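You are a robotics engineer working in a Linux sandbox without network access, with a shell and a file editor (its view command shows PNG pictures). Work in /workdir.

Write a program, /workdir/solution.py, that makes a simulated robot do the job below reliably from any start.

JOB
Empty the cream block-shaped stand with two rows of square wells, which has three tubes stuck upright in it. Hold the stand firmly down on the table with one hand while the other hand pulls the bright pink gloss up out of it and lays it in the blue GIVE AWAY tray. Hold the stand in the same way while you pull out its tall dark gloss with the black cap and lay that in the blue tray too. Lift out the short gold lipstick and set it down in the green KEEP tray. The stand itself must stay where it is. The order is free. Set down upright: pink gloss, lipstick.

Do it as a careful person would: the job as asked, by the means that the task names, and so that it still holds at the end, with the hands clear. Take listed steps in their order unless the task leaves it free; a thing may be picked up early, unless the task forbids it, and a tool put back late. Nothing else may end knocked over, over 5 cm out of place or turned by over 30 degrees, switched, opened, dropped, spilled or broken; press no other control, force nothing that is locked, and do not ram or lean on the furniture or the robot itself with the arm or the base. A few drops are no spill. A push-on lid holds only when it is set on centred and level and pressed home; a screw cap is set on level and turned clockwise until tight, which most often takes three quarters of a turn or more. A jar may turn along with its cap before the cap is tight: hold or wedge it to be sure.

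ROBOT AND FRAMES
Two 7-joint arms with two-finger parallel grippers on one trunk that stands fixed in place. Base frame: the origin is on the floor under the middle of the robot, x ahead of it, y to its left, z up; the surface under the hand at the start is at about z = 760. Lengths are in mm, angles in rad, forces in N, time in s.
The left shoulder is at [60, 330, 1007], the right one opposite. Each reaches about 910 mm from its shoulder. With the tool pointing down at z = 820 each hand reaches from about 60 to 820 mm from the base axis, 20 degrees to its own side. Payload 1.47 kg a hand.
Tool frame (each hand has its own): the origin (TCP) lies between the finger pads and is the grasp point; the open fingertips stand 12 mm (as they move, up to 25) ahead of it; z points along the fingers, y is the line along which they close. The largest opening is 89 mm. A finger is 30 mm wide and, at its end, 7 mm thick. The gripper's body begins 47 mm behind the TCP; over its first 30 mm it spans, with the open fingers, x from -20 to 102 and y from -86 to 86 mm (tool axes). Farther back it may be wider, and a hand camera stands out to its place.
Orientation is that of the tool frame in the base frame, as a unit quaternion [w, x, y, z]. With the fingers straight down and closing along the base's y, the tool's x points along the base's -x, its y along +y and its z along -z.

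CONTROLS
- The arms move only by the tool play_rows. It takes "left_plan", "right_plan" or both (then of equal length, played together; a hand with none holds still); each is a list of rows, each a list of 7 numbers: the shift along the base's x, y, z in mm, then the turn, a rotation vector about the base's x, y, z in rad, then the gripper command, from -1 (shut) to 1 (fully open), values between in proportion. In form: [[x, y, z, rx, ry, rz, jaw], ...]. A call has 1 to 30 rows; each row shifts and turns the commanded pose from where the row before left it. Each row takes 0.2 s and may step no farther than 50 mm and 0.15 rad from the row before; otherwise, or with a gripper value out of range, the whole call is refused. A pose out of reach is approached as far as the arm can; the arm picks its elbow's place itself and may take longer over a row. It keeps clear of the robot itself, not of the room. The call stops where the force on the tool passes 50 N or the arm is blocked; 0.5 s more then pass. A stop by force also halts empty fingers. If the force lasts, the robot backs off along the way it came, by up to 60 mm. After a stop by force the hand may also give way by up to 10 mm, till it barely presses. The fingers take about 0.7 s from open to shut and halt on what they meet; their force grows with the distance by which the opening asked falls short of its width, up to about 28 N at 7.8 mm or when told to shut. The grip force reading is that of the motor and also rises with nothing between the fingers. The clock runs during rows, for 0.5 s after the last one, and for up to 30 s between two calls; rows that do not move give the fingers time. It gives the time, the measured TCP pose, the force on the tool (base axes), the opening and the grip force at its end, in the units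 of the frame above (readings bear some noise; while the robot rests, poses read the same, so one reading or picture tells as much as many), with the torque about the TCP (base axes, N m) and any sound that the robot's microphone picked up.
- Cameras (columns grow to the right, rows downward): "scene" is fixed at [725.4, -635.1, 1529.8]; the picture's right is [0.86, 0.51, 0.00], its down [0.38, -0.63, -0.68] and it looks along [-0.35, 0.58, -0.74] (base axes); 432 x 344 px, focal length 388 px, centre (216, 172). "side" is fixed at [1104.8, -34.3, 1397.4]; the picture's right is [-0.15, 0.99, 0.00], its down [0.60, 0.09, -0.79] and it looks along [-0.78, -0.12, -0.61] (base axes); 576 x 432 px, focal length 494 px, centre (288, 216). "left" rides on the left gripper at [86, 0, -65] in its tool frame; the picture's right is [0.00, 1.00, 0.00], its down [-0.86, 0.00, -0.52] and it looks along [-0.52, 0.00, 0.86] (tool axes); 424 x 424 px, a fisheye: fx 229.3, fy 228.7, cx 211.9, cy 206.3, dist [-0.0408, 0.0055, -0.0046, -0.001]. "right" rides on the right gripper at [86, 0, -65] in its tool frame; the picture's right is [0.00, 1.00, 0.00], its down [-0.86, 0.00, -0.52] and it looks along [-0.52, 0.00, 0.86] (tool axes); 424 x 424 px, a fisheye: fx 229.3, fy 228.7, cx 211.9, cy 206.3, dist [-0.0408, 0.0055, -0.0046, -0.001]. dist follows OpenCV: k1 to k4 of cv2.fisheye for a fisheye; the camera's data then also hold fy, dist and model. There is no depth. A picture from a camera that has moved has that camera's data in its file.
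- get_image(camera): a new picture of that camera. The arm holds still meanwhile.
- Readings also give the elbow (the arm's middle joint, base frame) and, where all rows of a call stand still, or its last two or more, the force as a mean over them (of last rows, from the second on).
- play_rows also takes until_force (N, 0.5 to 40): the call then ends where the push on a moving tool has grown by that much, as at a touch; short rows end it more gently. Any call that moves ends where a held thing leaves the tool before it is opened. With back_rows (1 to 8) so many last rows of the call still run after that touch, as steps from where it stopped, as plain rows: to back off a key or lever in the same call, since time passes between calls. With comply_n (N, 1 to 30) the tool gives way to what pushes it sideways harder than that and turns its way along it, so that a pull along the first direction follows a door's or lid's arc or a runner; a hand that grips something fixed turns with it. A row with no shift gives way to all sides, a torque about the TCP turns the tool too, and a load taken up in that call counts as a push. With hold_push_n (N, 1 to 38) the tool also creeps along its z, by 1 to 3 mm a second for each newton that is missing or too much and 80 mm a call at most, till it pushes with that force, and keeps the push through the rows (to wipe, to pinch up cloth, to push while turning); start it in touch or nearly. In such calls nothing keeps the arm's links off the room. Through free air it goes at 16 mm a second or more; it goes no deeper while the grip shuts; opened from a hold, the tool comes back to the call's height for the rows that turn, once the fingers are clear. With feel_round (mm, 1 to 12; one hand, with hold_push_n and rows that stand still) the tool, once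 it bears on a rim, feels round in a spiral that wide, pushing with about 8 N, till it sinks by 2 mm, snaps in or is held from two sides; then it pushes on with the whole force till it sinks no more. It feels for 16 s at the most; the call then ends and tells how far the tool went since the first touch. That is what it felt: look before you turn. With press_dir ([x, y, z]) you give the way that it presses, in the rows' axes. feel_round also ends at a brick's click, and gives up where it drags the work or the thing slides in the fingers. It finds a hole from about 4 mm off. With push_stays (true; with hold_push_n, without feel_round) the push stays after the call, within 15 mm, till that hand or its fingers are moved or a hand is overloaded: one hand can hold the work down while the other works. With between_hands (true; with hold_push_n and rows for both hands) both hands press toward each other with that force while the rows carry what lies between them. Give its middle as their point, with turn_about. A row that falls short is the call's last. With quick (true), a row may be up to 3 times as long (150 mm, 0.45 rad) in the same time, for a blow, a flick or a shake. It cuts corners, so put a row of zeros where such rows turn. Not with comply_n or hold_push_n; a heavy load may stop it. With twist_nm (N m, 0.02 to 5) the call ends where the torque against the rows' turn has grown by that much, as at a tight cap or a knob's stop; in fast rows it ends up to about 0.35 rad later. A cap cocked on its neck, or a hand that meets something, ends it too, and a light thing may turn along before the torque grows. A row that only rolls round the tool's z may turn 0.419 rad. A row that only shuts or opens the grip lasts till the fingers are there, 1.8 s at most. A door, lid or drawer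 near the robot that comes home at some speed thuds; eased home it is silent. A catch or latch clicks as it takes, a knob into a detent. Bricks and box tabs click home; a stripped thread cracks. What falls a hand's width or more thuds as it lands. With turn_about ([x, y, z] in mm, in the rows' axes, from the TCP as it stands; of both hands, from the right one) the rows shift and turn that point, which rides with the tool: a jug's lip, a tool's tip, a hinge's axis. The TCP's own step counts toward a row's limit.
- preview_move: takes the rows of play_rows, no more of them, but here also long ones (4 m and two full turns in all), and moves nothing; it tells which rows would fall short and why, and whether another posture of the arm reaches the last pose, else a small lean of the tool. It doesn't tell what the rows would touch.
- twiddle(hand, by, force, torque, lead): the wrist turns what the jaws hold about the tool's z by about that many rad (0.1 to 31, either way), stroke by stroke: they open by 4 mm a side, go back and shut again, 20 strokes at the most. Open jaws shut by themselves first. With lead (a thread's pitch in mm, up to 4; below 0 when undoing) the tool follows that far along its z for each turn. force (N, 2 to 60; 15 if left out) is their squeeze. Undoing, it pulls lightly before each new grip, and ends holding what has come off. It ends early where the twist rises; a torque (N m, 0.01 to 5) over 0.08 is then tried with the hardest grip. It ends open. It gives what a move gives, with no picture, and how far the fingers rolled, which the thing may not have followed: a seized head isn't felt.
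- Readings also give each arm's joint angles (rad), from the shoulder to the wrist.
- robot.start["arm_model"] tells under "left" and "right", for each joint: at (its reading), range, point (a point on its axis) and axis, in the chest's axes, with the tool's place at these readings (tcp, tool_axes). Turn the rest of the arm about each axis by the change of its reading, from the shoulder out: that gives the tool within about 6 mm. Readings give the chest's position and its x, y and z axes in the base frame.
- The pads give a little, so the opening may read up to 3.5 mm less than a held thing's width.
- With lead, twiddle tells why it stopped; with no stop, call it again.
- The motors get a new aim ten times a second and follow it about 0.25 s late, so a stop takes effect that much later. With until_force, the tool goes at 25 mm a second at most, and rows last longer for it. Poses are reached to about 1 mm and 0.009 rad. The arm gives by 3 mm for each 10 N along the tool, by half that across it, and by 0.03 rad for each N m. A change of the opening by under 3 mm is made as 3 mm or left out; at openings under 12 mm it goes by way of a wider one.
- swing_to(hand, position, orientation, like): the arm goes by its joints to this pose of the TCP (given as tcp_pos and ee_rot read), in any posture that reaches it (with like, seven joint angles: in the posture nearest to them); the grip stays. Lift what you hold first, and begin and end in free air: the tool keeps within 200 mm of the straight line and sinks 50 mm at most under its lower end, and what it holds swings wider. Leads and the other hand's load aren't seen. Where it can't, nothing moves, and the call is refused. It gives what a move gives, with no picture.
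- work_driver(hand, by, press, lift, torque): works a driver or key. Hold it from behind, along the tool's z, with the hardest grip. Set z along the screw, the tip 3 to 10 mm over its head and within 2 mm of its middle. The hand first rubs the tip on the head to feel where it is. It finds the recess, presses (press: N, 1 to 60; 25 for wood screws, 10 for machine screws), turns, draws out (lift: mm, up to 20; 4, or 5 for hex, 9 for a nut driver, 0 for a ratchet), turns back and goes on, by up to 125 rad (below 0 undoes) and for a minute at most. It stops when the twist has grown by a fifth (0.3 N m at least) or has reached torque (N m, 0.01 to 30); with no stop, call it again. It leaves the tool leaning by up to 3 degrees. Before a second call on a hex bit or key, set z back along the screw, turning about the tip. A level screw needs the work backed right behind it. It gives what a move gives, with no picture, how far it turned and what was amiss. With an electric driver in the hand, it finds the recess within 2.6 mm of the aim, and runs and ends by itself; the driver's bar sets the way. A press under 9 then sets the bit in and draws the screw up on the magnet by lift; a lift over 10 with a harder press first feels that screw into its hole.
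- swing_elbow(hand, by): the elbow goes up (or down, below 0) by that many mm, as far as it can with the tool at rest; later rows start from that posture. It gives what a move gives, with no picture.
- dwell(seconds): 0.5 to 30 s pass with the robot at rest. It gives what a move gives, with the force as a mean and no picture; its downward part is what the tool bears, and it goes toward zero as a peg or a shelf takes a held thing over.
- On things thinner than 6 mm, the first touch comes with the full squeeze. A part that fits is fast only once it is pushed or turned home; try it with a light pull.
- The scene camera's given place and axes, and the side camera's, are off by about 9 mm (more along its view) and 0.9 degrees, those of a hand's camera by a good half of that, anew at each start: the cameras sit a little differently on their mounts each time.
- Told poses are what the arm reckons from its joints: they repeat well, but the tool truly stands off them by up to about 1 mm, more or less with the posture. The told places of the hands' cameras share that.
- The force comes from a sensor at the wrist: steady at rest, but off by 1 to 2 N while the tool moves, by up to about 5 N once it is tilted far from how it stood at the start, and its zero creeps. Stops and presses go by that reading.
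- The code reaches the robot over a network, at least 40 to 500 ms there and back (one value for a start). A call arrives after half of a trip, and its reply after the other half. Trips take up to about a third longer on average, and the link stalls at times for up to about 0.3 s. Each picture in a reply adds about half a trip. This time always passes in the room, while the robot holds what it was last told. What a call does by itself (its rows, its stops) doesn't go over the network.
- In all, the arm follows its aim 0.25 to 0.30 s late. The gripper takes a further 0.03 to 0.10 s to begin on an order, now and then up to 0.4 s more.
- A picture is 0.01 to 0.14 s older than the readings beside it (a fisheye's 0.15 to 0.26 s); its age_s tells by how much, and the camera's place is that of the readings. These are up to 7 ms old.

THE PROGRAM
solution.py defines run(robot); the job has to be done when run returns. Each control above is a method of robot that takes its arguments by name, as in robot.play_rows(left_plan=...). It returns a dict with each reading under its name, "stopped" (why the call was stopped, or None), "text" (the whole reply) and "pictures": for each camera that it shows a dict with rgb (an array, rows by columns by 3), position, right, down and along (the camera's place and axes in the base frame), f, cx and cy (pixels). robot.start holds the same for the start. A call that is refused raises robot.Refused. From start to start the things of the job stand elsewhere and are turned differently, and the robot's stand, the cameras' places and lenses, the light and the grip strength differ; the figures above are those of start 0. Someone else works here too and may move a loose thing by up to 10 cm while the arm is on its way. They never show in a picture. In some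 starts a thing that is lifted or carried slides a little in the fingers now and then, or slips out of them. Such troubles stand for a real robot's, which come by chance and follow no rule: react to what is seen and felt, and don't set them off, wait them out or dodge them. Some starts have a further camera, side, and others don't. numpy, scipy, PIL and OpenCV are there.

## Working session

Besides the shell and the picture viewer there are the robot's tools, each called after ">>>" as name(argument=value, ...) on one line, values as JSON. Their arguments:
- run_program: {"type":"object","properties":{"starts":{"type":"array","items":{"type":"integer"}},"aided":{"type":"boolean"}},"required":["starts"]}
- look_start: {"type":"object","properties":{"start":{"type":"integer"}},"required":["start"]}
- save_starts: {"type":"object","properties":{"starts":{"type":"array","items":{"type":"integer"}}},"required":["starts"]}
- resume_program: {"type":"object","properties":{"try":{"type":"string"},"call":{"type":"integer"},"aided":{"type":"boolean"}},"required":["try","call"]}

Start 0 reads:
clock: 0.0
left_tcp_pos: [386.8, 63.2, 1125.3]
left_ee_rot: [0.001, 0.0, 1.0, 0.0]
left_force: [0.0, 0.0, 0.0]
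left_moment: [0.0, 0.0, 0.0]
left_gripper_width: 88.8
left_grasp_force: 0.1
left_joint angles: [0.602, -0.175, 0.073, 1.775, 0.012, 1.539, -2.468]
left_elbow: [59.0, 325.8, 1305.0]
right_tcp_pos: [371.6, -275.4, 1090.2]
right_ee_rot: [0.0, 0.0, 1.0, 0.0]
right_force: [0.0, 0.0, 0.0]
right_moment: [0.0, 0.0, 0.0]
right_gripper_width: 88.8
right_grasp_force: 0.0
right_joint angles: [1.269, -0.812, -0.686, 2.155, -0.48, 1.66, -2.431]
right_elbow: [37.0, -516.0, 1238.0]
chest position: [0.1, 0.1, 1007.0]
chest axes: [[1.0, -0.0002, 0.0], [0.0002, 1.0, 0.0], [0.0, 0.0, 1.0]]
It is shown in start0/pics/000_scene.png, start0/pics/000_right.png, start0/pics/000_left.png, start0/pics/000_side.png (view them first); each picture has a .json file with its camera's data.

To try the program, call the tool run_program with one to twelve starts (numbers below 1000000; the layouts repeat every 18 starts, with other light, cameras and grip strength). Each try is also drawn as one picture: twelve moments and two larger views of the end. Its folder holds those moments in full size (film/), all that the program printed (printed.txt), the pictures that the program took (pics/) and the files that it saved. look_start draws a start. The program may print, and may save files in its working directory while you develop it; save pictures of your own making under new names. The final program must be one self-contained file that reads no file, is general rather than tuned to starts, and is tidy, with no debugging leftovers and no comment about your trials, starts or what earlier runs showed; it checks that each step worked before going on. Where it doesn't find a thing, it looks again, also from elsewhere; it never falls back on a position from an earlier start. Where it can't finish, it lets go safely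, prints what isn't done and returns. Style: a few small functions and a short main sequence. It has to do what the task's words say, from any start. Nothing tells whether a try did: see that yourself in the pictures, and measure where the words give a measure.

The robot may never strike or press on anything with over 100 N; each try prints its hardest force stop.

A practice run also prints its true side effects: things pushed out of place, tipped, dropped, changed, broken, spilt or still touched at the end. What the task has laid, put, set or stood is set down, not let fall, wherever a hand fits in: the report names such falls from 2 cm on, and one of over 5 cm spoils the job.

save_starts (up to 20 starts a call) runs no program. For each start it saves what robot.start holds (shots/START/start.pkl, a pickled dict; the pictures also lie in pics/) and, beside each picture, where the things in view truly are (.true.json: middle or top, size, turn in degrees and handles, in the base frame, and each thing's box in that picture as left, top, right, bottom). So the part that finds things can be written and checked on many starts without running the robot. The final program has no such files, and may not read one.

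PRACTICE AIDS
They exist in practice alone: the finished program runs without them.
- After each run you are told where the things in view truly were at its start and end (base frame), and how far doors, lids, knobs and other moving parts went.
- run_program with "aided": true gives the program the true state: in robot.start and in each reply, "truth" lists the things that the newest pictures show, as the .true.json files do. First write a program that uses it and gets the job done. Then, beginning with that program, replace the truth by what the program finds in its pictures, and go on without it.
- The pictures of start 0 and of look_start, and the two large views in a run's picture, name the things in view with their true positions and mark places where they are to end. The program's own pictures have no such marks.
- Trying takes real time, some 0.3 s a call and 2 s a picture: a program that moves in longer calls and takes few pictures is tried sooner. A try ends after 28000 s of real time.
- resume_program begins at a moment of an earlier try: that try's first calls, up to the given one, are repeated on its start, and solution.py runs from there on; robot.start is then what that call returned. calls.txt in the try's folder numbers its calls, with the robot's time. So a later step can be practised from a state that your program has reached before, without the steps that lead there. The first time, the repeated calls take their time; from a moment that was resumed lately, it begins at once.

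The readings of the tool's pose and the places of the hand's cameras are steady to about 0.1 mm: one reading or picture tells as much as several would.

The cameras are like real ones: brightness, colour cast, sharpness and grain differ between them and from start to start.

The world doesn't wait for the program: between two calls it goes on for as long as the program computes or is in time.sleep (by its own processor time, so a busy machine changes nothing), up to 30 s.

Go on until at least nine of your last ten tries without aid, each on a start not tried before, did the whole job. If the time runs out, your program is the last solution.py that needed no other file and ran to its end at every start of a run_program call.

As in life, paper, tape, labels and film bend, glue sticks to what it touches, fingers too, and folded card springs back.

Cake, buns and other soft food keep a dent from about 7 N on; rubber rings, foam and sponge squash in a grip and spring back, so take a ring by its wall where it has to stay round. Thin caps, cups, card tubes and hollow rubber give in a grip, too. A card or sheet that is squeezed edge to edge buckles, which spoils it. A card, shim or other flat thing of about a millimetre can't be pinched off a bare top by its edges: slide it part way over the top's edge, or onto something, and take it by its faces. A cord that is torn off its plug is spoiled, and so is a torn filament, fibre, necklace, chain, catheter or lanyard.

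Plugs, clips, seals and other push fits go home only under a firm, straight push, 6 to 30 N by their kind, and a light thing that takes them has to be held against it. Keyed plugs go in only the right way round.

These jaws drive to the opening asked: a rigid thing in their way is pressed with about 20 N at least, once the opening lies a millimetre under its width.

```bash
cd /workdir; ls -laR . | head -50; cat start0/pics/*.json; nproc; python3 -V; pip list 2>/dev/null
```

```text
.:
total 16
drwxr-xr-x  4 agent agent 4096 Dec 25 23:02 .
drwxr-xr-x 22 root  root  4096 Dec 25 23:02 ..
drwxr-xr-x  2 agent agent 4096 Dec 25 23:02 pics
drwxr-xr-x  3 agent agent 4096 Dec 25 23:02 start0

./pics:
total 8
drwxr-xr-x 2 agent agent 4096 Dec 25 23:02 .
drwxr-xr-x 4 agent agent 4096 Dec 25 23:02 ..

./start0:
total 12
drwxr-xr-x 3 agent agent 4096 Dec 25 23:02 .
drwxr-xr-x 4 agent agent 4096 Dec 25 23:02 ..
drwxr-xr-x 2 agent agent 4096 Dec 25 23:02 pics

./start0/pics:
total 1068
drwxr-xr-x 2 agent agent   4096 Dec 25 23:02 .
drwxr-xr-x 3 agent agent   4096 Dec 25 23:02 ..
-rw-r--r-- 1 agent agent    271 Jan  1  1970 000_left.json
-rw-r--r-- 1 agent agent 217848 Jan  1  1970 000_left.png
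-rw-r--r-- 1 agent agent    271 Jan  1  1970 000_right.json
-rw-r--r-- 1 agent agent 250714 Jan  1  1970 000_right.png
-rw-r--r-- 1 agent agent    195 Jan  1  1970 000_scene.json
-rw-r--r-- 1 agent agent 243856 Jan  1  1970 000_scene.png
-rw-r--r-- 1 agent agent    196 Jan  1  1970 000_side.json
-rw-r--r-- 1 agent agent 347541 Jan  1  1970 000_side.png
{"position": [300.1, 63.5, 1190.4], "right": [0.0007, 1.0, -0.0001], "down": [0.8547, -0.0006, 0.5191], "along": [0.5191, -0.0005, -0.8547], "f": 229.3, "cx": 211.9, "cy": 206.3, "fy": 228.7, "dist": [-0.0408, 0.0055, -0.0046, -0.001], "model": "fisheye", "age_s": 0.226}{"position": [285.9, -275.0, 1154.6], "right": [0.0006, 1.0, 0.0005], "down": [0.8552, -0.0007, 0.5183], "along": [0.5183, 0.0001, -0.8552], "f": 229.3, "cx": 211.9, "cy": 206.3, "fy": 228.7, "dist": [-0.0408, 0.0055, -0.0046, -0.001], "model": "fisheye", "age_s": 0.187}{"position": [725.4, -635.1, 1529.8], "right": [0.8592, 0.5117, 0.0], "down": [0.3771, -0.6331, -0.6761], "along": [-0.3459, 0.5808, -0.7368], "f": 387.5, "cx": 216.0, "cy": 172.0, "age_s": 0.04}{"position": [1104.8, -34.3, 1397.4], "right": [-0.1517, 0.9884, 0.0], "down": [0.6017, 0.0924, -0.7933], "along": [-0.7842, -0.1204, -0.6088], "f": 493.9, "cx": 288.0, "cy": 216.0, "age_s": 0.03}2
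Python 3.13.15
```

View /workdir/start0/pics/000_scene.png

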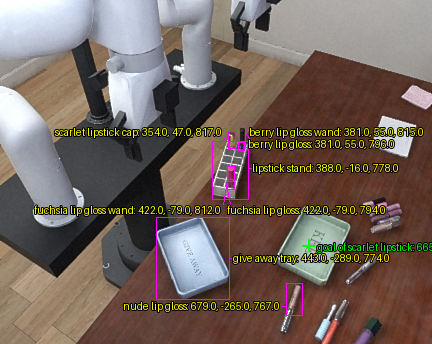

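View /workdir/start0/pics/000_right.png

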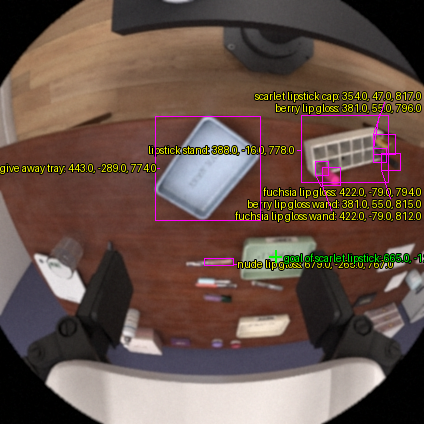

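View /workdir/start0/pics/000_left.png

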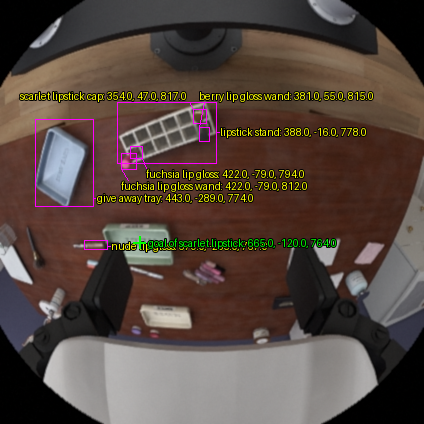

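View /workdir/start0/pics/000_side.png

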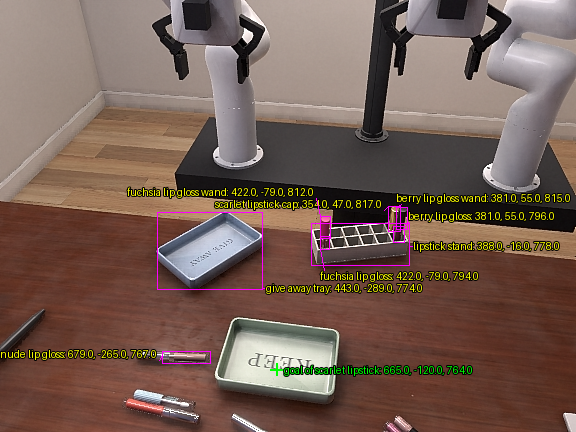

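>>> save_starts(starts=[0,1,2,3,4,5,6,7,8,9,10,11,12,13,14,15,16,17])

```text
shots/0: start.pkl, pics/000_scene.true.json, pics/000_right.true.json, pics/000_left.true.json, pics/000_side.true.json
shots/1: start.pkl, pics/000_scene.true.json, pics/000_right.true.json, pics/000_left.true.json, pics/000_side.true.json
shots/2: start.pkl, pics/000_scene.true.json, pics/000_right.true.json, pics/000_left.true.json, pics/000_side.true.json
shots/3: start.pkl, pics/000_scene.true.json, pics/000_right.true.json, pics/000_left.true.json, pics/000_side.true.json
shots/4: start.pkl, pics/000_scene.true.json, pics/000_right.true.json, pics/000_left.true.json, pics/000_side.true.json
shots/5: start.pkl, pics/000_scene.true.json, pics/000_right.true.json, pics/000_left.true.json, pics/000_side.true.json
shots/6: start.pkl, pics/000_scene.true.json, pics/000_right.true.json, pics/000_left.true.json, pics/000_side.true.json
shots/7: start.pkl, pics/000_scene.true.json, pics/000_right.true.json, pics/000_left.true.json, pics/000_side.true.json
shots/8: start.pkl, pics/000_scene.true.json, pics/000_right.true.json, pics/000_left.true.json, pics/000_side.true.json
shots/9: start.pkl, pics/000_scene.true.json, pics/000_right.true.json, pics/000_left.true.json, pics/000_side.true.json
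shots/10: start.pkl, pics/000_scene.true.json, pics/000_right.true.json, pics/000_left.true.json, pics/000_side.true.json
shots/11: start.pkl, pics/000_scene.true.json, pics/000_right.true.json, pics/000_left.true.json, pics/000_side.true.json
shots/12: start.pkl, pics/000_scene.true.json, pics/000_right.true.json, pics/000_left.true.json, pics/000_side.true.json
shots/13: start.pkl, pics/000_scene.true.json, pics/000_right.true.json, pics/000_left.true.json, pics/000_side.true.json
shots/14: start.pkl, pics/000_scene.true.json, pics/000_right.true.json, pics/000_left.true.json, pics/000_side.true.json
shots/15: start.pkl, pics/000_scene.true.json, pics/000_right.true.json, pics/000_left.true.json, pics/000_side.true.json
shots/16: start.pkl, pics/000_scene.true.json, pics/000_right.true.json, pics/000_left.true.json, pics/000_side.true.json
shots/17: start.pkl, pics/000_scene.true.json, pics/000_right.true.json, pics/000_left.true.json, pics/000_side.true.json
```

```bash
cd /workdir; ls shots/0 shots/0/pics; cat shots/0/pics/000_scene.true.json; echo; cat shots/0/pics/000_left.true.json; python3 -c "
import pickle
d=pickle.load(open('shots/0/start.pkl','rb'))
for k,v in d.items():
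    if k=='pictures':
        for c,p in v.items(): print(c,{a:(b if a!='rgb' else b.shape) for a,b in p.items()})
    else: print(k,':',v)
"
```

```text
shots/0:
pics
start.pkl

shots/0/pics:
000_left.json
000_left.png
000_left.true.json
000_right.json
000_right.png
000_right.true.json
000_scene.json
000_scene.png
000_scene.true.json
000_side.json
000_side.png
000_side.true.json
{"time_s": 0.0, "things": [{"name": "lipstick stand", "centre": [388.0, -16.0, 778.0], "size": [171.0, 59.0, 36.0], "yaw": -73.0, "tilt": 0, "foot_top_z": [760.0, 796.0], "box": [212, 141, 248, 199]}, {"name": "fuchsia lip gloss", "centre": [422.0, -79.0, 794.0], "size": [16.0, 16.0, 61.0], "yaw": -28.0, "tilt": 0, "foot_top_z": [764.0, 825.0], "box": [227, 179, 234, 189]}, {"name": "give away tray", "top": [443.0, -289.0, 764.0], "size": [156.0, 100.0], "yaw": -36.0}, {"name": "berry lip gloss", "centre": [381.0, 55.0, 796.0], "size": [15.0, 15.0, 65.0], "yaw": -103.0, "tilt": 0, "foot_top_z": [764.0, 829.0], "box": [238, 141, 244, 150]}, {"name": "keep tray", "top": [665.0, -120.0, 764.0], "size": [156.0, 100.0], "yaw": -90.0}, {"name": "berry lip gloss wand", "centre": [381.0, 55.0, 815.0], "size": [15.0, 15.0, 90.0], "yaw": -103.0, "tilt": 0, "foot_top_z": [770.0, 860.0], "box": [239, 127, 245, 142]}, {"name": "scarlet lipstick cap", "centre": [354.0, 47.0, 817.0], "size": [19.0, 19.0, 46.0], "yaw": -93.0, "tilt": 0, "foot_top_z": [794.0, 840.0], "box": [228, 131, 235, 148]}, {"name": "fuchsia lip gloss wand", "centre": [422.0, -79.0, 812.0], "size": [16.0, 16.0, 84.0], "yaw": -28.0, "tilt": 0, "foot_top_z": [770.0, 854.0], "box": [227, 166, 234, 181]}, {"name": "give away tray", "centre": [443.0, -289.0, 774.0], "size": [170.0, 115.0, 28.0], "yaw": -36.0, "tilt": 0, "foot_top_z": [760.0, 788.0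], "box": [156, 217, 229, 299]}, {"name": "nude lip gloss", "centre": [679.0, -265.0, 767.0], "size": [14.0, 14.0, 78.0], "yaw": -174.0, "tilt": 90, "foot_top_z": [760.0, 774.0], "box": [286, 283, 302, 315]}]}
{"time_s": 0.0, "things": [{"name": "lipstick stand", "centre": [388.0, -16.0, 778.0], "size": [171.0, 59.0, 36.0], "yaw": -73.0, "tilt": 0, "foot_top_z": [760.0, 796.0], "box": [117, 102, 216, 163]}, {"name": "fuchsia lip gloss", "centre": [422.0, -79.0, 794.0], "size": [16.0, 16.0, 61.0], "yaw": -28.0, "tilt": 0, "foot_top_z": [764.0, 825.0], "box": [130, 146, 142, 158]}, {"name": "give away tray", "top": [443.0, -289.0, 764.0], "size": [156.0, 100.0], "yaw": -36.0}, {"name": "berry lip gloss", "centre": [381.0, 55.0, 796.0], "size": [15.0, 15.0, 65.0], "yaw": -103.0, "tilt": 0, "foot_top_z": [764.0, 829.0]}, {"name": "keep tray", "top": [665.0, -120.0, 764.0], "size": [156.0, 100.0], "yaw": -90.0}, {"name": "berry lip gloss wand", "centre": [381.0, 55.0, 815.0], "size": [15.0, 15.0, 90.0], "yaw": -103.0, "tilt": 0, "foot_top_z": [770.0, 860.0], "box": [199, 127, 209, 141]}, {"name": "scarlet lipstick cap", "centre": [354.0, 47.0, 817.0], "size": [19.0, 19.0, 46.0], "yaw": -93.0, "tilt": 0, "foot_top_z": [794.0, 840.0], "box": [193, 109, 206, 123]}, {"name": "fuchsia lip gloss wand", "centre": [422.0, -79.0, 812.0], "size": [16.0, 16.0, 84.0], "yaw": -28.0, "tilt": 0, "foot_top_z": [770.0, 854.0], "box": [121, 153, 136, 169]}, {"name": "give away tray", "centre": [443.0, -289.0, 774.0], "size": [170.0, 115.0, 28.0], "yaw": -36.0, "tilt": 0, "foot_top_z": [760.0, 788.0], "box": [35, 119, 93, 206]}, {"name": "nude lip gloss", "centre": [679.0, -265.0, 767.0], "size": [14.0, 14.0, 78.0], "yaw": -174.0, "tilt": 90, "foot_top_z": [760.0, 774.0], "box": [84, 240, 107,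 249]}]}stopped : None
text : clock: 0.0
left_tcp_pos: [386.8, 63.2, 1125.3]
left_ee_rot: [0.001, 0.0, 1.0, 0.0]
left_force: [0.0, 0.0, 0.0]
left_moment: [0.0, 0.0, 0.0]
left_gripper_width: 88.8
left_grasp_force: 0.1
left_joint angles: [0.602, -0.175, 0.073, 1.775, 0.012, 1.539, -2.468]
left_elbow: [59.0, 325.8, 1305.0]
right_tcp_pos: [371.6, -275.4, 1090.2]
right_ee_rot: [0.0, 0.0, 1.0, 0.0]
right_force: [0.0, 0.0, 0.0]
right_moment: [0.0, 0.0, 0.0]
right_gripper_width: 88.8
right_grasp_force: 0.0
right_joint angles: [1.269, -0.812, -0.686, 2.155, -0.48, 1.66, -2.431]
right_elbow: [37.0, -516.0, 1238.0]
chest position: [0.1, 0.1, 1007.0]
chest axes: [[1.0, -0.0002, 0.0], [0.0002, 1.0, 0.0], [0.0, 0.0, 1.0]]
clock : 0.0
left_tcp_pos : [386.8, 63.2, 1125.3]
left_ee_rot : [0.001, 0.0, 1.0, 0.0]
left_force : [0.0, 0.0, 0.0]
left_moment : [0.0, 0.0, 0.0]
left_gripper_width : 88.8
left_grasp_force : 0.1
left_joint angles : [0.602, -0.175, 0.073, 1.775, 0.012, 1.539, -2.468]
left_elbow : [59.0, 325.8, 1305.0]
right_tcp_pos : [371.6, -275.4, 1090.2]
right_ee_rot : [0.0, 0.0, 1.0, 0.0]
right_force : [0.0, 0.0, 0.0]
right_moment : [0.0, 0.0, 0.0]
right_gripper_width : 88.8
right_grasp_force : 0.0
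right_joint angles : [1.269, -0.812, -0.686, 2.155, -0.48, 1.66, -2.431]
right_elbow : [37.0, -516.0, 1238.0]
chest position : [0.1, 0.1, 1007.0]
chest axes : [[1.0, -0.0002, 0.0], [0.0002, 1.0, 0.0], [0.0, 0.0, 1.0]]
scene {'position': array([ 725.4, -635.1, 1529.8]), 'right': array([0.8592, 0.5117, 0.    ]), 'down': array([ 0.3771, -0.6331, -0.6761]), 'along': array([-0.3459,  0.5808, -0.7368]), 'f': 387.5, 'cx': 216.0, 'cy': 172.0, 'age_s': 0.04, 'rgb': (344, 432, 3)}
right {'position': array([ 285.9, -275. , 1154.6]), 'right': array([6.e-04, 1.e+00, 5.e-04]), 'down': array([ 8.552e-01, -7.000e-04,  5.183e-01]), 'along': array([ 5.183e-01,  1.000e-04, -8.552e-01]), 'f': 229.3, 'cx': 211.9, 'cy': 206.3, 'fy': 228.7, 'dist': array([-0.0408,  0.0055, -0.0046, -0.001 ]), 'model': 'fisheye', 'age_s': 0.187, 'rgb': (424, 424, 3)}
left {'position': array([ 300.1,   63.5, 1190.4]), 'right': array([ 7.e-04,  1.e+00, -1.e-04]), 'down': array([ 8.547e-01, -6.000e-04,  5.191e-01]), 'along': array([ 5.191e-01, -5.000e-04, -8.547e-01]), 'f': 229.3, 'cx': 211.9, 'cy': 206.3, 'fy': 228.7, 'dist': array([-0.0408,  0.0055, -0.0046, -0.001 ]), 'model': 'fisheye', 'age_s': 0.226, 'rgb': (424, 424, 3)}
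side {'position': array([1104.8,  -34.3, 1397.4]), 'right': array([-0.1517,  0.9884,  0.    ]), 'down': array([ 0.6017,  0.0924, -0.7933]), 'along': array([-0.7842, -0.1204, -0.6088]), 'f': 493.9, 'cx': 288.0, 'cy': 216.0, 'age_s': 0.03, 'rgb': (432, 576, 3)}
arm_model : {'left': {'at': [0.60284, -0.17436, 0.07261, 1.77448, 0.01222, 1.54008, -2.46737], 'range': [[-3.05433, 3.05433], [-2.02458, 2.05949], [-3.05433, 3.05433], [-0.05236, 3.15905], [-3.05433, 3.05433], [-1.65806, 3.10669], [-3.05433, 3.05433]], 'point': [[60.0, 330.0, 0.0], [60.0, 330.0, 0.0], [18.1, 358.8, 288.6], [58.5, 326.4, 297.6], [327.2, 110.6, 364.9], [327.2, 110.6, 364.9], [386.6, 63.1, 268.0]], 'axis': [[0.0, 0.0, -1.0], [0.567, 0.8237, 0.0], [0.1428, -0.0983, -0.9849], [0.6243, 0.7811, 0.0126], [-0.781, 0.6238, 0.0298], [0.6241, 0.7813, 0.0004], [-0.0011, 0.0003, 1.0]], 'slides': [False, False, False, False, False, False, False], 'tcp': [386.8, 63.1, 118.2], 'tool_axes': [[-1.0, -0.0003, -0.001], [-0.0003, 1.0, -0.0003], [0.0011, -0.0003, -1.0]]}, 'right': {'at': [1.26816, -0.8121, -0.68539, 2.15531, -0.47927, 1.65963, -2.43194], 'range': [[-3.05433, 3.05433], [-2.02458, 2.05949], [-3.05433, 3.05433], [-0.05236, 3.15905], [-3.05433, 3.05433], [-1.65806, 3.10669], [-3.05433, 3.05433]], 'point': [[60.0, -330.0, 0.0], [60.0, -330.0, 0.0], [-3.4, -533.0, 201.6], [36.7, -516.2, 231.1], [314.1, -325.0, 330.1], [314.1, -325.0, 330.1], [371.8, -275.5, 233.1]], 'axis': [[0.0, 0.0, 1.0], [-0.9545, 0.2981, 0.0], [-0.2163, -0.6927, 0.688], [-0.6092, 0.6464, 0.4593], [0.7556, 0.6489, 0.089], [-0.6515, 0.7586, 0.0], [0.0002, 0.0002, -1.0]], 'slides': [False, False, False, False, False, False, False], 'tcp': [371.8, -275.5, 83.3], 'tool_axes': [[-1.0, 0.0001, -0.0002], [0.0001, 1.0, 0.0002], [0.0002, 0.0002, -1.0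]]}}
```

```bash
cd /workdir; cat > tools_truth.py <<'E'
import json,glob,pickle,numpy as np
def truth(s):
    T={}
    for f in glob.glob(f'shots/{s}/pics/*.true.json'):
        for t in json.load(open(f))['things']:
            k=t['name']+('_top' if 'top' in t else '')
            T[k]=t
    return T
def start(s): return pickle.load(open(f'shots/{s}/start.pkl','rb'))
if __name__=='__main__':
  for s in range(18):
    T=truth(s); d=start(s)
    print('==',s,list(d['pictures']),d['left_tcp_pos'],d['right_tcp_pos'],d['chest position'],d['pictures']['scene']['position'])
    st=T['lipstick stand'];a=np.radians(st['yaw']);R=np.array([[np.cos(a),np.sin(a)],[-np.sin(a),np.cos(a)]])
    for k,t in sorted(T.items()):
        c=t.get('centre',t.get('top'))
        print('   %-26s'%k,c,t['size'],t['yaw'],t.get('tilt'),t.get('foot_top_z'),(R@(np.array(c[:2])-st['centre'][:2])).round(0))
E
python3 tools_truth.py
```

```text
== 0 ['scene', 'right', 'left', 'side'] [386.8, 63.2, 1125.3] [371.6, -275.4, 1090.2] [0.1, 0.1, 1007.0] [ 725.4 -635.1 1529.8]
   berry lip gloss            [381.0, 55.0, 796.0] [15.0, 15.0, 65.0] -103.0 0 [764.0, 829.0] [-70.  14.]
   berry lip gloss wand       [381.0, 55.0, 815.0] [15.0, 15.0, 90.0] -103.0 0 [770.0, 860.0] [-70.  14.]
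   fuchsia lip gloss          [422.0, -79.0, 794.0] [16.0, 16.0, 61.0] -28.0 0 [764.0, 825.0] [70. 14.]
   fuchsia lip gloss wand     [422.0, -79.0, 812.0] [16.0, 16.0, 84.0] -28.0 0 [770.0, 854.0] [70. 14.]
   give away tray             [443.0, -289.0, 774.0] [170.0, 115.0, 28.0] -36.0 0 [760.0, 788.0] [277. -27.]
   give away tray_top         [443.0, -289.0, 764.0] [156.0, 100.0] -36.0 None None [277. -27.]
   keep tray_top              [665.0, -120.0, 764.0] [156.0, 100.0] -90.0 None None [180. 234.]
   lipstick stand             [388.0, -16.0, 778.0] [171.0, 59.0, 36.0] -73.0 0 [760.0, 796.0] [0. 0.]
   nude lip gloss             [679.0, -265.0, 767.0] [14.0, 14.0, 78.0] -174.0 90 [760.0, 774.0] [323. 205.]
   scarlet lipstick cap       [354.0, 47.0, 817.0] [19.0, 19.0, 46.0] -93.0 0 [794.0, 840.0] [-70. -14.]
== 1 ['scene', 'right', 'left', 'side'] [537.2, 76.3, 1118.2] [386.8, -253.8, 1105.2] [-0.4, 0.0, 1007.0] [ 915.4 -526.1 1434.5]
   berry lip gloss            [465.0, 50.0, 796.0] [15.0, 15.0, 65.0] -133.0 0 [764.0, 829.0] [-70.  14.]
   berry lip gloss wand       [465.0, 50.0, 815.0] [15.0, 15.0, 90.0] -133.0 0 [770.0, 860.0] [-70.  14.]
   dusty rose lip gloss       [769.0, 103.0, 767.0] [13.0, 13.0, 52.0] -40.0 90 [760.0, 773.0] [-190.  298.]
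   fuchsia lip gloss          [434.0, -86.0, 794.0] [16.0, 16.0, 61.0] -58.0 0 [764.0, 825.0] [70. 14.]
   fuchsia lip gloss wand     [434.0, -86.0, 812.0] [16.0, 16.0, 84.0] -58.0 0 [770.0, 854.0] [70. 14.]
   give away tray             [447.0, -281.0, 774.0] [170.0, 115.0, 28.0] -132.0 0 [760.0, 788.0] [257.  71.]
   give away tray_top         [447.0, -281.0, 764.0] [156.0, 100.0] -132.0 None None [257.  71.]
   keep tray                  [665.0, -70.0, 774.0] [170.0, 115.0, 28.0] -90.0 0 [760.0, 788.0] [  2. 236.]
   keep tray_top              [665.0, -70.0, 764.0] [156.0, 100.0] -90.0 None None [  2. 236.]
   lipstick stand             [436.0, -15.0, 778.0] [171.0, 59.0, 36.0] -103.0 0 [760.0, 796.0] [0. 0.]
   peach mini lip gloss       [740.0, 113.0, 767.0] [14.0, 14.0, 34.0] -39.0 90 [760.0, 774.0] [-193.  267.]
   peach mini lip gloss wand  [750.0, 125.0, 767.0] [14.0, 14.0, 57.0] -39.0 90 [760.0, 774.0] [-207.  274.]
   pink mini lip gloss        [751.0, 103.0, 766.0] [13.0, 13.0, 41.0] -39.0 90 [760.0, 773.0] [-186.  280.]
   pink mini lip gloss wand   [759.0, 113.0, 766.0] [13.0, 13.0, 53.0] -39.0 90 [760.0, 773.0] [-197.  286.]
   scarlet lipstick           [438.0, 56.0, 779.0] [19.0, 19.0, 30.0] -123.0 0 [764.0, 794.0] [-70. -14.]
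   scarlet lipstick cap       [438.0, 56.0, 817.0] [19.0, 19.0, 46.0] -123.0 0 [794.0, 840.0] [-70. -14.]
== 2 ['scene', 'right', 'left', 'side'] [462.8, -6.7, 1102.3] [392.6, -392.1, 1078.6] [0.1, -0.1, 1006.8] [ 688.3 -788.4 1474.4]
   berry lip gloss            [611.0, -94.0, 796.0] [15.0, 15.0, 65.0] -149.0 0 [764.0, 829.0] [-70.  14.]
   berry lip gloss wand       [611.0, -94.0, 815.0] [15.0, 15.0, 90.0] -149.0 0 [770.0, 860.0] [-70.  14.]
   fuchsia lip gloss          [543.0, -216.0, 794.0] [16.0, 16.0, 61.0] -74.0 0 [764.0, 825.0] [70. 14.]
   fuchsia lip gloss wand     [543.0, -216.0, 812.0] [16.0, 16.0, 84.0] -74.0 0 [770.0, 854.0] [70. 14.]
   give away tray             [471.0, -380.0, 774.0] [170.0, 115.0, 28.0] -79.0 0 [760.0, 788.0] [248.  30.]
   give away tray_top         [471.0, -380.0, 764.0] [156.0, 100.0] -79.0 None None [248.  30.]
   keep tray                  [715.0, -70.0, 774.0] [170.0, 115.0, 28.0] -90.0 0 [760.0, 788.0] [-141.   93.]
   keep tray_top              [715.0, -70.0, 764.0] [156.0, 100.0] -90.0 None None [-141.   93.]
   lipstick stand             [565.0, -148.0, 778.0] [171.0, 59.0, 36.0] -119.0 0 [760.0, 796.0] [0. 0.]
   scarlet lipstick cap       [587.0, -80.0, 817.0] [19.0, 19.0, 46.0] -139.0 0 [794.0, 840.0] [-70. -14.]
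== 3 ['scene', 'right', 'left', 'side'] [385.7, 66.9, 1059.3] [438.4, -467.0, 1038.8] [0.1, -0.2, 1007.1] [ 808.8   50.6 1555.8]
   berry lip gloss            [390.0, -85.0, 796.0] [15.0, 15.0, 65.0] -44.0 0 [764.0, 829.0] [-70.  15.]
   berry lip gloss wand       [390.0, -85.0, 815.0] [15.0, 15.0, 90.0] -44.0 0 [770.0, 860.0] [-70.  15.]
   fuchsia lip gloss          [525.0, -120.0, 794.0] [16.0, 16.0, 61.0] 31.0 0 [764.0, 825.0] [70. 13.]
   fuchsia lip gloss wand     [525.0, -120.0, 812.0] [16.0, 16.0, 84.0] 31.0 0 [770.0, 854.0] [70. 13.]
   give away tray             [460.0, -289.0, 774.0] [170.0, 115.0, 28.0] -164.0 0 [760.0, 788.0] [  48. -166.]
   give away tray_top         [460.0, -289.0, 764.0] [156.0, 100.0] -164.0 None None [  48. -166.]
   glass of water             [600.0, -600.0, 806.0] [80.0, 78.0, 92.0] -90.0 0 [760.0, 852.0] [ 259. -434.]
   keep tray                  [615.0, -70.0, 774.0] [170.0, 115.0, 28.0] -90.0 0 [760.0, 788.0] [145.  84.]
   keep tray_top              [615.0, -70.0, 764.0] [156.0, 100.0] -90.0 None None [145.  84.]
   lipstick stand             [454.0, -116.0, 778.0] [171.0, 59.0, 36.0] -14.0 0 [760.0, 796.0] [0. 0.]
   makeup brush               [660.0, -490.0, 776.0] [173.0, 31.0, 31.0] -10.0 0 [760.0, 791.0] [ 290. -313.]
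   nude lip gloss             [629.0, -215.0, 767.0] [14.0, 14.0, 78.0] -174.0 90 [760.0, 774.0] [194. -54.]
   nude lip gloss wand        [631.0, -234.0, 767.0] [13.0, 13.0, 103.0] -174.0 90 [760.0, 773.0] [200. -72.]
   peach mini lip gloss       [690.0, 113.0, 767.0] [14.0, 14.0, 34.0] -39.0 90 [760.0, 774.0] [174. 279.]
   scarlet lipstick           [383.0, -112.0, 779.0] [19.0, 19.0, 30.0] -34.0 0 [764.0, 794.0] [-70. -13.]
   scarlet lipstick cap       [383.0, -112.0, 817.0] [19.0, 19.0, 46.0] -34.0 0 [794.0, 840.0] [-70. -13.]
== 4 ['scene', 'right', 'left', 'side'] [370.1, 128.6, 1133.0] [419.0, -195.3, 1067.4] [-0.1, 0.1, 1007.1] [1101.1 -145.7 1401. ]
   berry lip gloss            [507.0, 149.0, 796.0] [15.0, 15.0, 65.0] -94.0 0 [764.0, 829.0] [-70.  14.]
   berry lip gloss wand       [507.0, 149.0, 815.0] [15.0, 15.0, 90.0] -94.0 0 [770.0, 860.0] [-70.  14.]
   clear lip gloss wand       [753.0, -171.0, 767.0] [14.0, 14.0, 81.0] 176.0 90 [760.0, 774.0] [326.  95.]
   fuchsia lip gloss          [569.0, 23.0, 794.0] [16.0, 16.0, 61.0] -19.0 0 [764.0, 825.0] [71. 15.]
   fuchsia lip gloss wand     [569.0, 23.0, 812.0] [16.0, 16.0, 84.0] -19.0 0 [770.0, 854.0] [71. 15.]
   give away tray             [495.0, -250.0, 774.0] [170.0, 115.0, 28.0] 18.0 0 [760.0, 788.0] [ 283. -172.]
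   give away tray_top         [495.0, -250.0, 764.0] [156.0, 100.0] 18.0 None None [ 283. -172.]
   keep tray                  [665.0, -20.0, 774.0] [170.0, 115.0, 28.0] -90.0 0 [760.0, 788.0] [151.  82.]
   keep tray_top              [665.0, -20.0, 764.0] [156.0, 100.0] -90.0 None None [151.  82.]
   lipstick stand             [525.0, 80.0, 778.0] [171.0, 59.0, 36.0] -64.0 0 [760.0, 796.0] [0. 0.]
   nude lip gloss             [679.0, -165.0, 767.0] [14.0, 14.0, 78.0] -174.0 90 [760.0, 774.0] [288.  31.]
   nude lip gloss wand        [681.0, -184.0, 767.0] [13.0, 13.0, 103.0] -174.0 90 [760.0, 773.0] [306.  24.]
   scarlet lipstick cap       [481.0, 136.0, 817.0] [19.0, 19.0, 46.0] -84.0 0 [794.0, 840.0] [-70. -15.]
== 5 ['scene', 'right', 'left', 'side'] [445.8, 673.5, 1009.1] [408.8, -217.2, 1038.4] [-0.1, 0.1, 1006.8] [ 540.5 -574.2 1569.2]
   berry lip gloss            [678.0, 54.0, 796.0] [15.0, 15.0, 65.0] 90.0 0 [764.0, 829.0] [-70.  14.]
   berry lip gloss wand       [678.0, 54.0, 815.0] [15.0, 15.0, 90.0] 90.0 0 [770.0, 860.0] [-70.  14.]Traceback (most recent call last):
  File "/workdir/tools_truth.py", line 17, in <module>
    print('   %-26s'%k,c,t['size'],t['yaw'],t.get('tilt'),t.get('foot_top_z'),(R@(np.array(c[:2])-st['centre'][:2])).round(0))
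                         ~^^^^^^^^
KeyError: 'size'
```

```bash
cd /workdir; mkdir -p v; cat > mont.py <<'E'
import cv2,numpy as np,sys
from tools_truth import *
for cam in ['scene','left','right','side']:
  for k in range(3):
    ims=[]
    for s in range(6*k,6*k+6):
        p=start(s)['pictures'].get(cam)
        im=p['rgb'][...,::-1].copy() if p else np.zeros((432,576,3),np.uint8)
        im=cv2.resize(im,None,fx=1.4,fy=1.4,interpolation=cv2.INTER_CUBIC)
        cv2.putText(im,str(s),(5,25),0,1,(0,255,255),2)
        ims.append(im)
    cv2.imwrite(f'v/m_{cam}{k}.png',np.vstack([np.hstack(ims[:3]),np.hstack(ims[3:])]))
E
python3 mont.py
```

```text
(no output)
```

```bash
cd /workdir; cat > t2.py <<'E'
from tools_truth import *
for s in range(18):
    T=truth(s); d=start(s)
    st=T['lipstick stand'];a=np.radians(st['yaw']);R=np.array([[np.cos(a),np.sin(a)],[-np.sin(a),np.cos(a)]])
    print('==',s,len(d['pictures']),d['left_tcp_pos'],d['right_tcp_pos'],d['pictures']['scene']['position'], d['left_ee_rot'],d['right_ee_rot'])
    print('  stand',st['centre'],st['size'],st['yaw'],end=' | ')
    for k in ['fuchsia lip gloss wand','berry lip gloss wand','scarlet lipstick cap']:
        t=T.get(k)
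        if t: print(k[:5],(R@(np.array(t['centre'][:2])-st['centre'][:2])).round(0),t.get('foot_top_z'),end=' ')
    print()
    for k in ['give away tray','keep tray','keep tray_top']:
        t=T.get(k)
        if t: print('   ',k,t.get('centre',t.get('top')),t['yaw'],t['size'],end=' ')
    print()
    print('    others',[(k,t.get('centre')) for k,t in T.items() if not any(w in k for w in ['tray','stand','berry','fuchsia','scarlet','wand'])])
E
python3 t2.py; grep -h -o '{"name": "[^}]*}' shots/5/pics/*.true.json | grep -v size
```

```text
== 0 4 [386.8, 63.2, 1125.3] [371.6, -275.4, 1090.2] [ 725.4 -635.1 1529.8] [0.001, 0.0, 1.0, 0.0] [0.0, 0.0, 1.0, 0.0]
  stand [388.0, -16.0, 778.0] [171.0, 59.0, 36.0] -73.0 | fuchs [70. 14.] [770.0, 854.0] berry [-70.  14.] [770.0, 860.0] scarl [-70. -14.] [794.0, 840.0] 
    give away tray [443.0, -289.0, 774.0] -36.0 [170.0, 115.0, 28.0]     keep tray_top [665.0, -120.0, 764.0] -90.0 [156.0, 100.0] 
    others [('nude lip gloss', [679.0, -265.0, 767.0])]
== 1 4 [537.2, 76.3, 1118.2] [386.8, -253.8, 1105.2] [ 915.4 -526.1 1434.5] [0.001, 0.0, 1.0, 0.001] [0.001, 0.0, 1.0, -0.001]
  stand [436.0, -15.0, 778.0] [171.0, 59.0, 36.0] -103.0 | fuchs [70. 14.] [770.0, 854.0] berry [-70.  14.] [770.0, 860.0] scarl [-70. -14.] [794.0, 840.0] 
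    give away tray [447.0, -281.0, 774.0] -132.0 [170.0, 115.0, 28.0]     keep tray [665.0, -70.0, 774.0] -90.0 [170.0, 115.0, 28.0]     keep tray_top [665.0, -70.0, 764.0] -90.0 [156.0, 100.0] 
    others [('peach mini lip gloss', [740.0, 113.0, 767.0]), ('pink mini lip gloss', [751.0, 103.0, 766.0]), ('dusty rose lip gloss', [769.0, 103.0, 767.0])]
== 2 4 [462.8, -6.7, 1102.3] [392.6, -392.1, 1078.6] [ 688.3 -788.4 1474.4] [0.0, 0.0, 1.0, 0.0] [0.001, -0.001, 1.0, -0.001]
  stand [565.0, -148.0, 778.0] [171.0, 59.0, 36.0] -119.0 | fuchs [70. 14.] [770.0, 854.0] berry [-70.  14.] [770.0, 860.0] scarl [-70. -14.] [794.0, 840.0] 
    give away tray [471.0, -380.0, 774.0] -79.0 [170.0, 115.0, 28.0]     keep tray [715.0, -70.0, 774.0] -90.0 [170.0, 115.0, 28.0]     keep tray_top [715.0, -70.0, 764.0] -90.0 [156.0, 100.0] 
    others []
== 3 4 [385.7, 66.9, 1059.3] [438.4, -467.0, 1038.8] [ 808.8   50.6 1555.8] [0.0, 0.0, 1.0, 0.0] [0.0, -0.002, 1.0, 0.001]
  stand [454.0, -116.0, 778.0] [171.0, 59.0, 36.0] -14.0 | fuchs [70. 13.] [770.0, 854.0] berry [-70.  15.] [770.0, 860.0] scarl [-70. -13.] [794.0, 840.0] 
    give away tray [460.0, -289.0, 774.0] -164.0 [170.0, 115.0, 28.0]     keep tray [615.0, -70.0, 774.0] -90.0 [170.0, 115.0, 28.0]     keep tray_top [615.0, -70.0, 764.0] -90.0 [156.0, 100.0] 
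    others [('glass of water', [600.0, -600.0, 806.0]), ('makeup brush', [660.0, -490.0, 776.0]), ('nude lip gloss', [629.0, -215.0, 767.0]), ('peach mini lip gloss', [690.0, 113.0, 767.0])]
== 4 4 [370.1, 128.6, 1133.0] [419.0, -195.3, 1067.4] [1101.1 -145.7 1401. ] [0.0, 0.0, 1.0, 0.0] [0.0, 0.0, 1.0, -0.001]
  stand [525.0, 80.0, 778.0] [171.0, 59.0, 36.0] -64.0 | fuchs [71. 15.] [770.0, 854.0] berry [-70.  14.] [770.0, 860.0] scarl [-70. -15.] [794.0, 840.0] 
    give away tray [495.0, -250.0, 774.0] 18.0 [170.0, 115.0, 28.0]     keep tray [665.0, -20.0, 774.0] -90.0 [170.0, 115.0, 28.0]     keep tray_top [665.0, -20.0, 764.0] -90.0 [156.0, 100.0] 
    others [('nude lip gloss', [679.0, -165.0, 767.0])]
== 5 4 [445.8, 673.5, 1009.1] [408.8, -217.2, 1038.4] [ 540.5 -574.2 1569.2] [-0.001, 0.0, 1.0, 0.0] [0.001, 0.0, 1.0, 0.001]
  stand [655.0, 122.0, 778.0] [171.0, 59.0, 36.0] 120.0 | berry [-70.  14.] [770.0, 860.0] 
    give away tray [469.0, -224.0, 774.0] -64.0 [170.0, 115.0, 28.0]     keep tray [715.0, -70.0, 774.0] -90.0 [170.0, 115.0, 28.0]     keep tray_top [715.0, -70.0, 764.0] -90.0 [156.0, 100.0] 
    others [('nude lip gloss', [729.0, -215.0, 767.0]), ('cotton pad', [803.0, 636.0, 763.0])]
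== 6 4 [450.5, 207.3, 1061.4] [409.9, -216.0, 1080.4] [1066.6 -366.4 1419.4] [0.0, 0.0, 1.0, 0.0] [0.0, 0.001, 1.0, 0.001]
  stand [614.0, 147.0, 778.0] [171.0, 59.0, 36.0] 154.0 | fuchs [70. 14.] [770.0, 854.0] berry [-70.  14.] [770.0, 860.0] scarl [-70. -14.] [794.0, 840.0] 
    give away tray [493.0, -278.0, 774.0] -3.0 [170.0, 115.0, 28.0]     keep tray_top [715.0, -20.0, 764.0] -90.0 [156.0, 100.0] 
    others []
== 7 4 [351.6, 172.0, 1132.2] [353.5, -168.8, 1095.4] [ 782.3 -565.  1452. ] [0.0, 0.0, 1.0, 0.0] [0.0, 0.001, 1.0, 0.001]
  stand [644.0, 176.0, 778.0] [171.0, 59.0, 36.0] 115.0 | fuchs [70. 15.] [770.0, 854.0] berry [-70.  14.] [770.0, 860.0] 
    give away tray [522.0, -215.0, 774.0] 79.0 [170.0, 115.0, 28.0]     keep tray_top [665.0, -70.0, 764.0] -90.0 [156.0, 100.0] 
    others []
== 8 4 [437.9, 149.1, 1050.0] [430.6, -169.7, 1043.2] [ 915.6  557.4 1800. ] [0.0, 0.0, 1.0, 0.001] [-0.001, 0.003, 1.0, 0.002]
  stand [400.0, 151.0, 778.0] [171.0, 59.0, 36.0] 118.0 | fuchs [70. 14.] [770.0, 854.0] berry [-70.  13.] [770.0, 860.0] scarl [-70. -14.] [794.0, 840.0] 
    give away tray [459.0, -334.0, 774.0] 86.0 [170.0, 115.0, 28.0]     keep tray [551.0, 14.0, 774.0] -100.0 [170.0, 115.0, 28.0]     keep tray_top [551.0, 14.0, 764.0] -100.0 [156.0, 100.0] 
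    others [('nude lip gloss', [629.0, -215.0, 767.0]), ('peach mini lip gloss', [690.0, 113.0, 767.0]), ('pink mini lip gloss', [701.0, 103.0, 766.0]), ('clear lip gloss', [704.0, -202.0, 767.0])]
== 9 4 [353.7, 168.2, 1104.6] [364.9, -141.9, 1113.1] [ 724.9 -662.7 1485.6] [0.0, 0.0, 1.0, 0.0] [0.001, 0.0, 1.0, 0.0]
  stand [418.0, 226.0, 778.0] [171.0, 59.0, 36.0] 67.0 | fuchs [70. 14.] [770.0, 854.0] berry [-70.  15.] [770.0, 860.0] scarl [-70. -14.] [794.0, 840.0] 
    give away tray [482.0, -308.0, 774.0] -43.0 [170.0, 115.0, 28.0]     keep tray [602.0, 17.0, 774.0] 112.0 [170.0, 115.0, 28.0]     keep tray_top [602.0, 17.0, 764.0] 112.0 [156.0, 100.0] 
    others []
== 10 4 [517.8, 80.8, 1104.5] [348.6, -304.2, 1099.3] [ 690.7 -640.5 1482.4] [0.0, 0.0, 1.0, 0.0] [0.0, 0.0, 1.0, 0.0]
  stand [520.0, -76.0, 778.0] [171.0, 59.0, 36.0] 100.0 | fuchs [70. 14.] [770.0, 854.0] berry [-70.  13.] [770.0, 860.0] scarl [-70. -14.] [794.0, 840.0] 
    give away tray [398.0, -223.0, 774.0] -91.0 [170.0, 115.0, 28.0]     keep tray [665.0, -120.0, 774.0] -90.0 [170.0, 115.0, 28.0]     keep tray_top [665.0, -120.0, 764.0] -90.0 [156.0, 100.0] 
    others [('peach mini lip gloss', [740.0, 63.0, 767.0]), ('pink mini lip gloss', [751.0, 53.0, 766.0]), ('dusty rose lip gloss', [769.0, 53.0, 767.0]), ('plum lip gloss', [777.0, 38.0, 767.0])]
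== 11 4 [377.1, 268.2, 1076.7] [387.1, -59.6, 1057.2] [1173.2  -14.1 1391.2] [0.0, 0.001, 1.0, 0.0] [0.001, 0.0, 1.0, -0.001]
  stand [531.0, 309.0, 778.0] [171.0, 59.0, 36.0] 31.0 | fuchs [70. 14.] [770.0, 854.0] berry [-70.  14.] [770.0, 860.0] scarl [-70. -14.] [794.0, 840.0] 
    give away tray [424.0, -236.0, 774.0] 44.0 [170.0, 115.0, 28.0]     keep tray [598.0, -5.0, 774.0] -139.0 [170.0, 115.0, 28.0]     keep tray_top [598.0, -5.0, 764.0] -139.0 [156.0, 100.0] 
    others [('nude lip gloss', [679.0, -165.0, 767.0])]
== 12 4 [416.9, 199.3, 1040.3] [370.1, -127.0, 1088.8] [ 644.3 -506.7 1595. ] [-0.001, 0.001, 1.0, 0.0] [0.0, 0.0, 1.0, -0.001]
  stand [416.0, 220.0, 778.0] [171.0, 59.0, 36.0] 8.0 | fuchs [70. 14.] [770.0, 854.0] berry [-70.  14.] [770.0, 860.0] scarl [-70. -14.] [794.0, 840.0] 
    give away tray [507.0, -238.0, 774.0] -16.0 [170.0, 115.0, 28.0]     keep tray [615.0, -20.0, 774.0] -90.0 [170.0, 115.0, 28.0]     keep tray_top [615.0, -20.0, 764.0] -90.0 [156.0, 100.0] 
    others [('peach mini lip gloss', [690.0, 163.0, 767.0]), ('pink mini lip gloss', [701.0, 153.0, 766.0]), ('dusty rose lip gloss', [719.0, 153.0, 767.0]), ('nude lip gloss', [629.0, -165.0, 767.0])]
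== 13 4 [462.5, 14.0, 1082.0] [441.3, -346.6, 1067.3] [ -65.1 -597.3 1382.9] [0.001, 0.001, 1.0, 0.001] [0.0, 0.0, 1.0, 0.0]
  stand [408.0, -133.0, 778.0] [171.0, 59.0, 36.0] -84.0 | fuchs [70. 14.] [770.0, 854.0] berry [-70.  14.] [770.0, 860.0] scarl [-70. -14.] [794.0, 840.0] 
    give away tray [491.0, -322.0, 774.0] 87.0 [170.0, 115.0, 28.0]     keep tray [615.0, -70.0, 774.0] -90.0 [170.0, 115.0, 28.0]     keep tray_top [615.0, -70.0, 764.0] -90.0 [156.0, 100.0] 
    others [('nude lip gloss', [629.0, -215.0, 767.0]), ('peach mini lip gloss', [690.0, 113.0, 767.0]), ('pink mini lip gloss', [701.0, 104.0, 766.0]), ('glass of water', [600.0, -600.0, 806.0])]
== 14 4 [428.7, 175.2, 1071.4] [346.6, -181.7, 1103.7] [ 422.4 -644.5 1426.3] [0.0, 0.0, 1.0, -0.001] [0.0, -0.003, 1.0, 0.0]
  stand [680.0, 107.0, 778.0] [171.0, 59.0, 36.0] -60.0 | fuchs [69. 14.] [770.0, 854.0] berry [-70.  14.] [770.0, 860.0] scarl [-69. -14.] [794.0, 840.0] 
    give away tray [549.0, -149.0, 774.0] -67.0 [170.0, 115.0, 28.0]     keep tray_top [715.0, -120.0, 764.0] -90.0 [156.0, 100.0] 
    others []
== 15 4 [385.7, 68.2, 1107.3] [543.0, -348.6, 1035.8] [ 925.5   42.1 1552.4] [0.0, 0.0, 1.0, 0.0] [0.001, 0.0, 1.0, 0.0]
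  stand [491.0, -8.0, 778.0] [171.0, 59.0, 36.0] 163.0 | fuchs [70. 14.] [770.0, 854.0] berry [-70.  14.] [770.0, 860.0] scarl [-70. -14.] [794.0, 840.0] 
    give away tray [416.0, -226.0, 774.0] -105.0 [170.0, 115.0, 28.0]     keep tray_top [665.0, -70.0, 764.0] -90.0 [156.0, 100.0] 
    others [('nude lip gloss', [679.0, -215.0, 767.0]), ('makeup brush', [710.0, -490.0, 776.0]), ('glass of water', [650.0, -600.0, 806.0]), ('coral lip gloss', [767.0, -232.0, 767.0])]
== 16 4 [349.6, 177.2, 1119.8] [378.5, -100.7, 1065.8] [ 791.2  651.7 1845.9] [0.0, 0.0, 1.0, 0.0] [0.0, 0.0, 1.0, 0.0]
  stand [484.0, 149.0, 778.0] [171.0, 59.0, 36.0] -129.0 | fuchs [70. 14.] [770.0, 854.0] berry [-70.  14.] [770.0, 860.0] scarl [-70. -14.] [794.0, 840.0] 
    give away tray [422.0, -136.0, 774.0] 107.0 [170.0, 115.0, 28.0]     keep tray [665.0, -70.0, 774.0] -90.0 [170.0, 115.0, 28.0]     keep tray_top [665.0, -70.0, 764.0] -90.0 [156.0, 100.0] 
    others [('nude lip gloss', [679.0, -215.0, 767.0])]
== 17 4 [383.7, 78.3, 1070.1] [387.6, -253.3, 1085.6] [ 761.   266.6 1505.4] [0.0, 0.0, 1.0, 0.0] [0.0, 0.001, 1.0, 0.001]
  stand [400.0, 22.0, 778.0] [171.0, 59.0, 36.0] -125.0 | fuchs [70. 14.] [770.0, 854.0] berry [-70.  14.] [770.0, 860.0] scarl [-70. -14.] [794.0, 840.0] 
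    give away tray [386.0, -296.0, 774.0] -116.0 [170.0, 115.0, 28.0]     keep tray [615.0, -120.0, 774.0] -90.0 [170.0, 115.0, 28.0]     keep tray_top [615.0, -120.0, 764.0] -90.0 [156.0, 100.0] 
    others [('nude lip gloss', [629.0, -265.0, 767.0]), ('peach mini lip gloss', [690.0, 63.0, 767.0]), ('pink mini lip gloss', [701.0, 53.0, 766.0])]
{"name": "cotton pad", "centre": [803.0, 636.0, 763.0], "corners": [[852.0, 666.0, 763.0], [771.0, 690.0, 763.0], [754.0, 608.0, 763.0], [835.0, 582.0, 763.0]], "top_z": 766.0, "own_corners": [[771.0, 690.0, 763.0], [754.0, 608.0, 763.0], [835.0, 582.0, 763.0], [852.0, 666.0, 763.0]], "lies_open": 1.0, "box": [174, 285, 221, 312]}
{"name": "cotton pad", "centre": [803.0, 636.0, 763.0], "corners": [[852.0, 666.0, 763.0], [771.0, 690.0, 763.0], [754.0, 608.0, 763.0], [835.0, 582.0, 763.0]], "top_z": 766.0, "own_corners": [[771.0, 690.0, 763.0], [754.0, 608.0, 763.0], [835.0, 582.0, 763.0], [852.0, 666.0, 763.0]], "lies_open": 1.0, "box": [417, 256, 438, 279]}
{"name": "cotton pad", "centre": [803.0, 636.0, 763.0], "corners": [[852.0, 666.0, 763.0], [771.0, 690.0, 763.0], [754.0, 608.0, 763.0], [835.0, 582.0, 763.0]], "top_z": 766.0, "own_corners": [[771.0, 690.0, 763.0], [754.0, 608.0, 763.0], [835.0, 582.0, 763.0], [852.0, 666.0, 763.0]], "lies_open": 1.0, "box": [336, 56, 362, 76]}
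{"name": "cotton pad", "centre": [803.0, 636.0, 763.0], "corners": [[852.0, 666.0, 763.0], [771.0, 690.0, 763.0], [754.0, 608.0, 763.0], [835.0, 582.0, 763.0]], "top_z": 766.0, "own_corners": [[771.0, 690.0, 763.0], [754.0, 608.0, 763.0], [835.0, 582.0, 763.0], [852.0, 666.0, 763.0]], "lies_open": 1.0}
```

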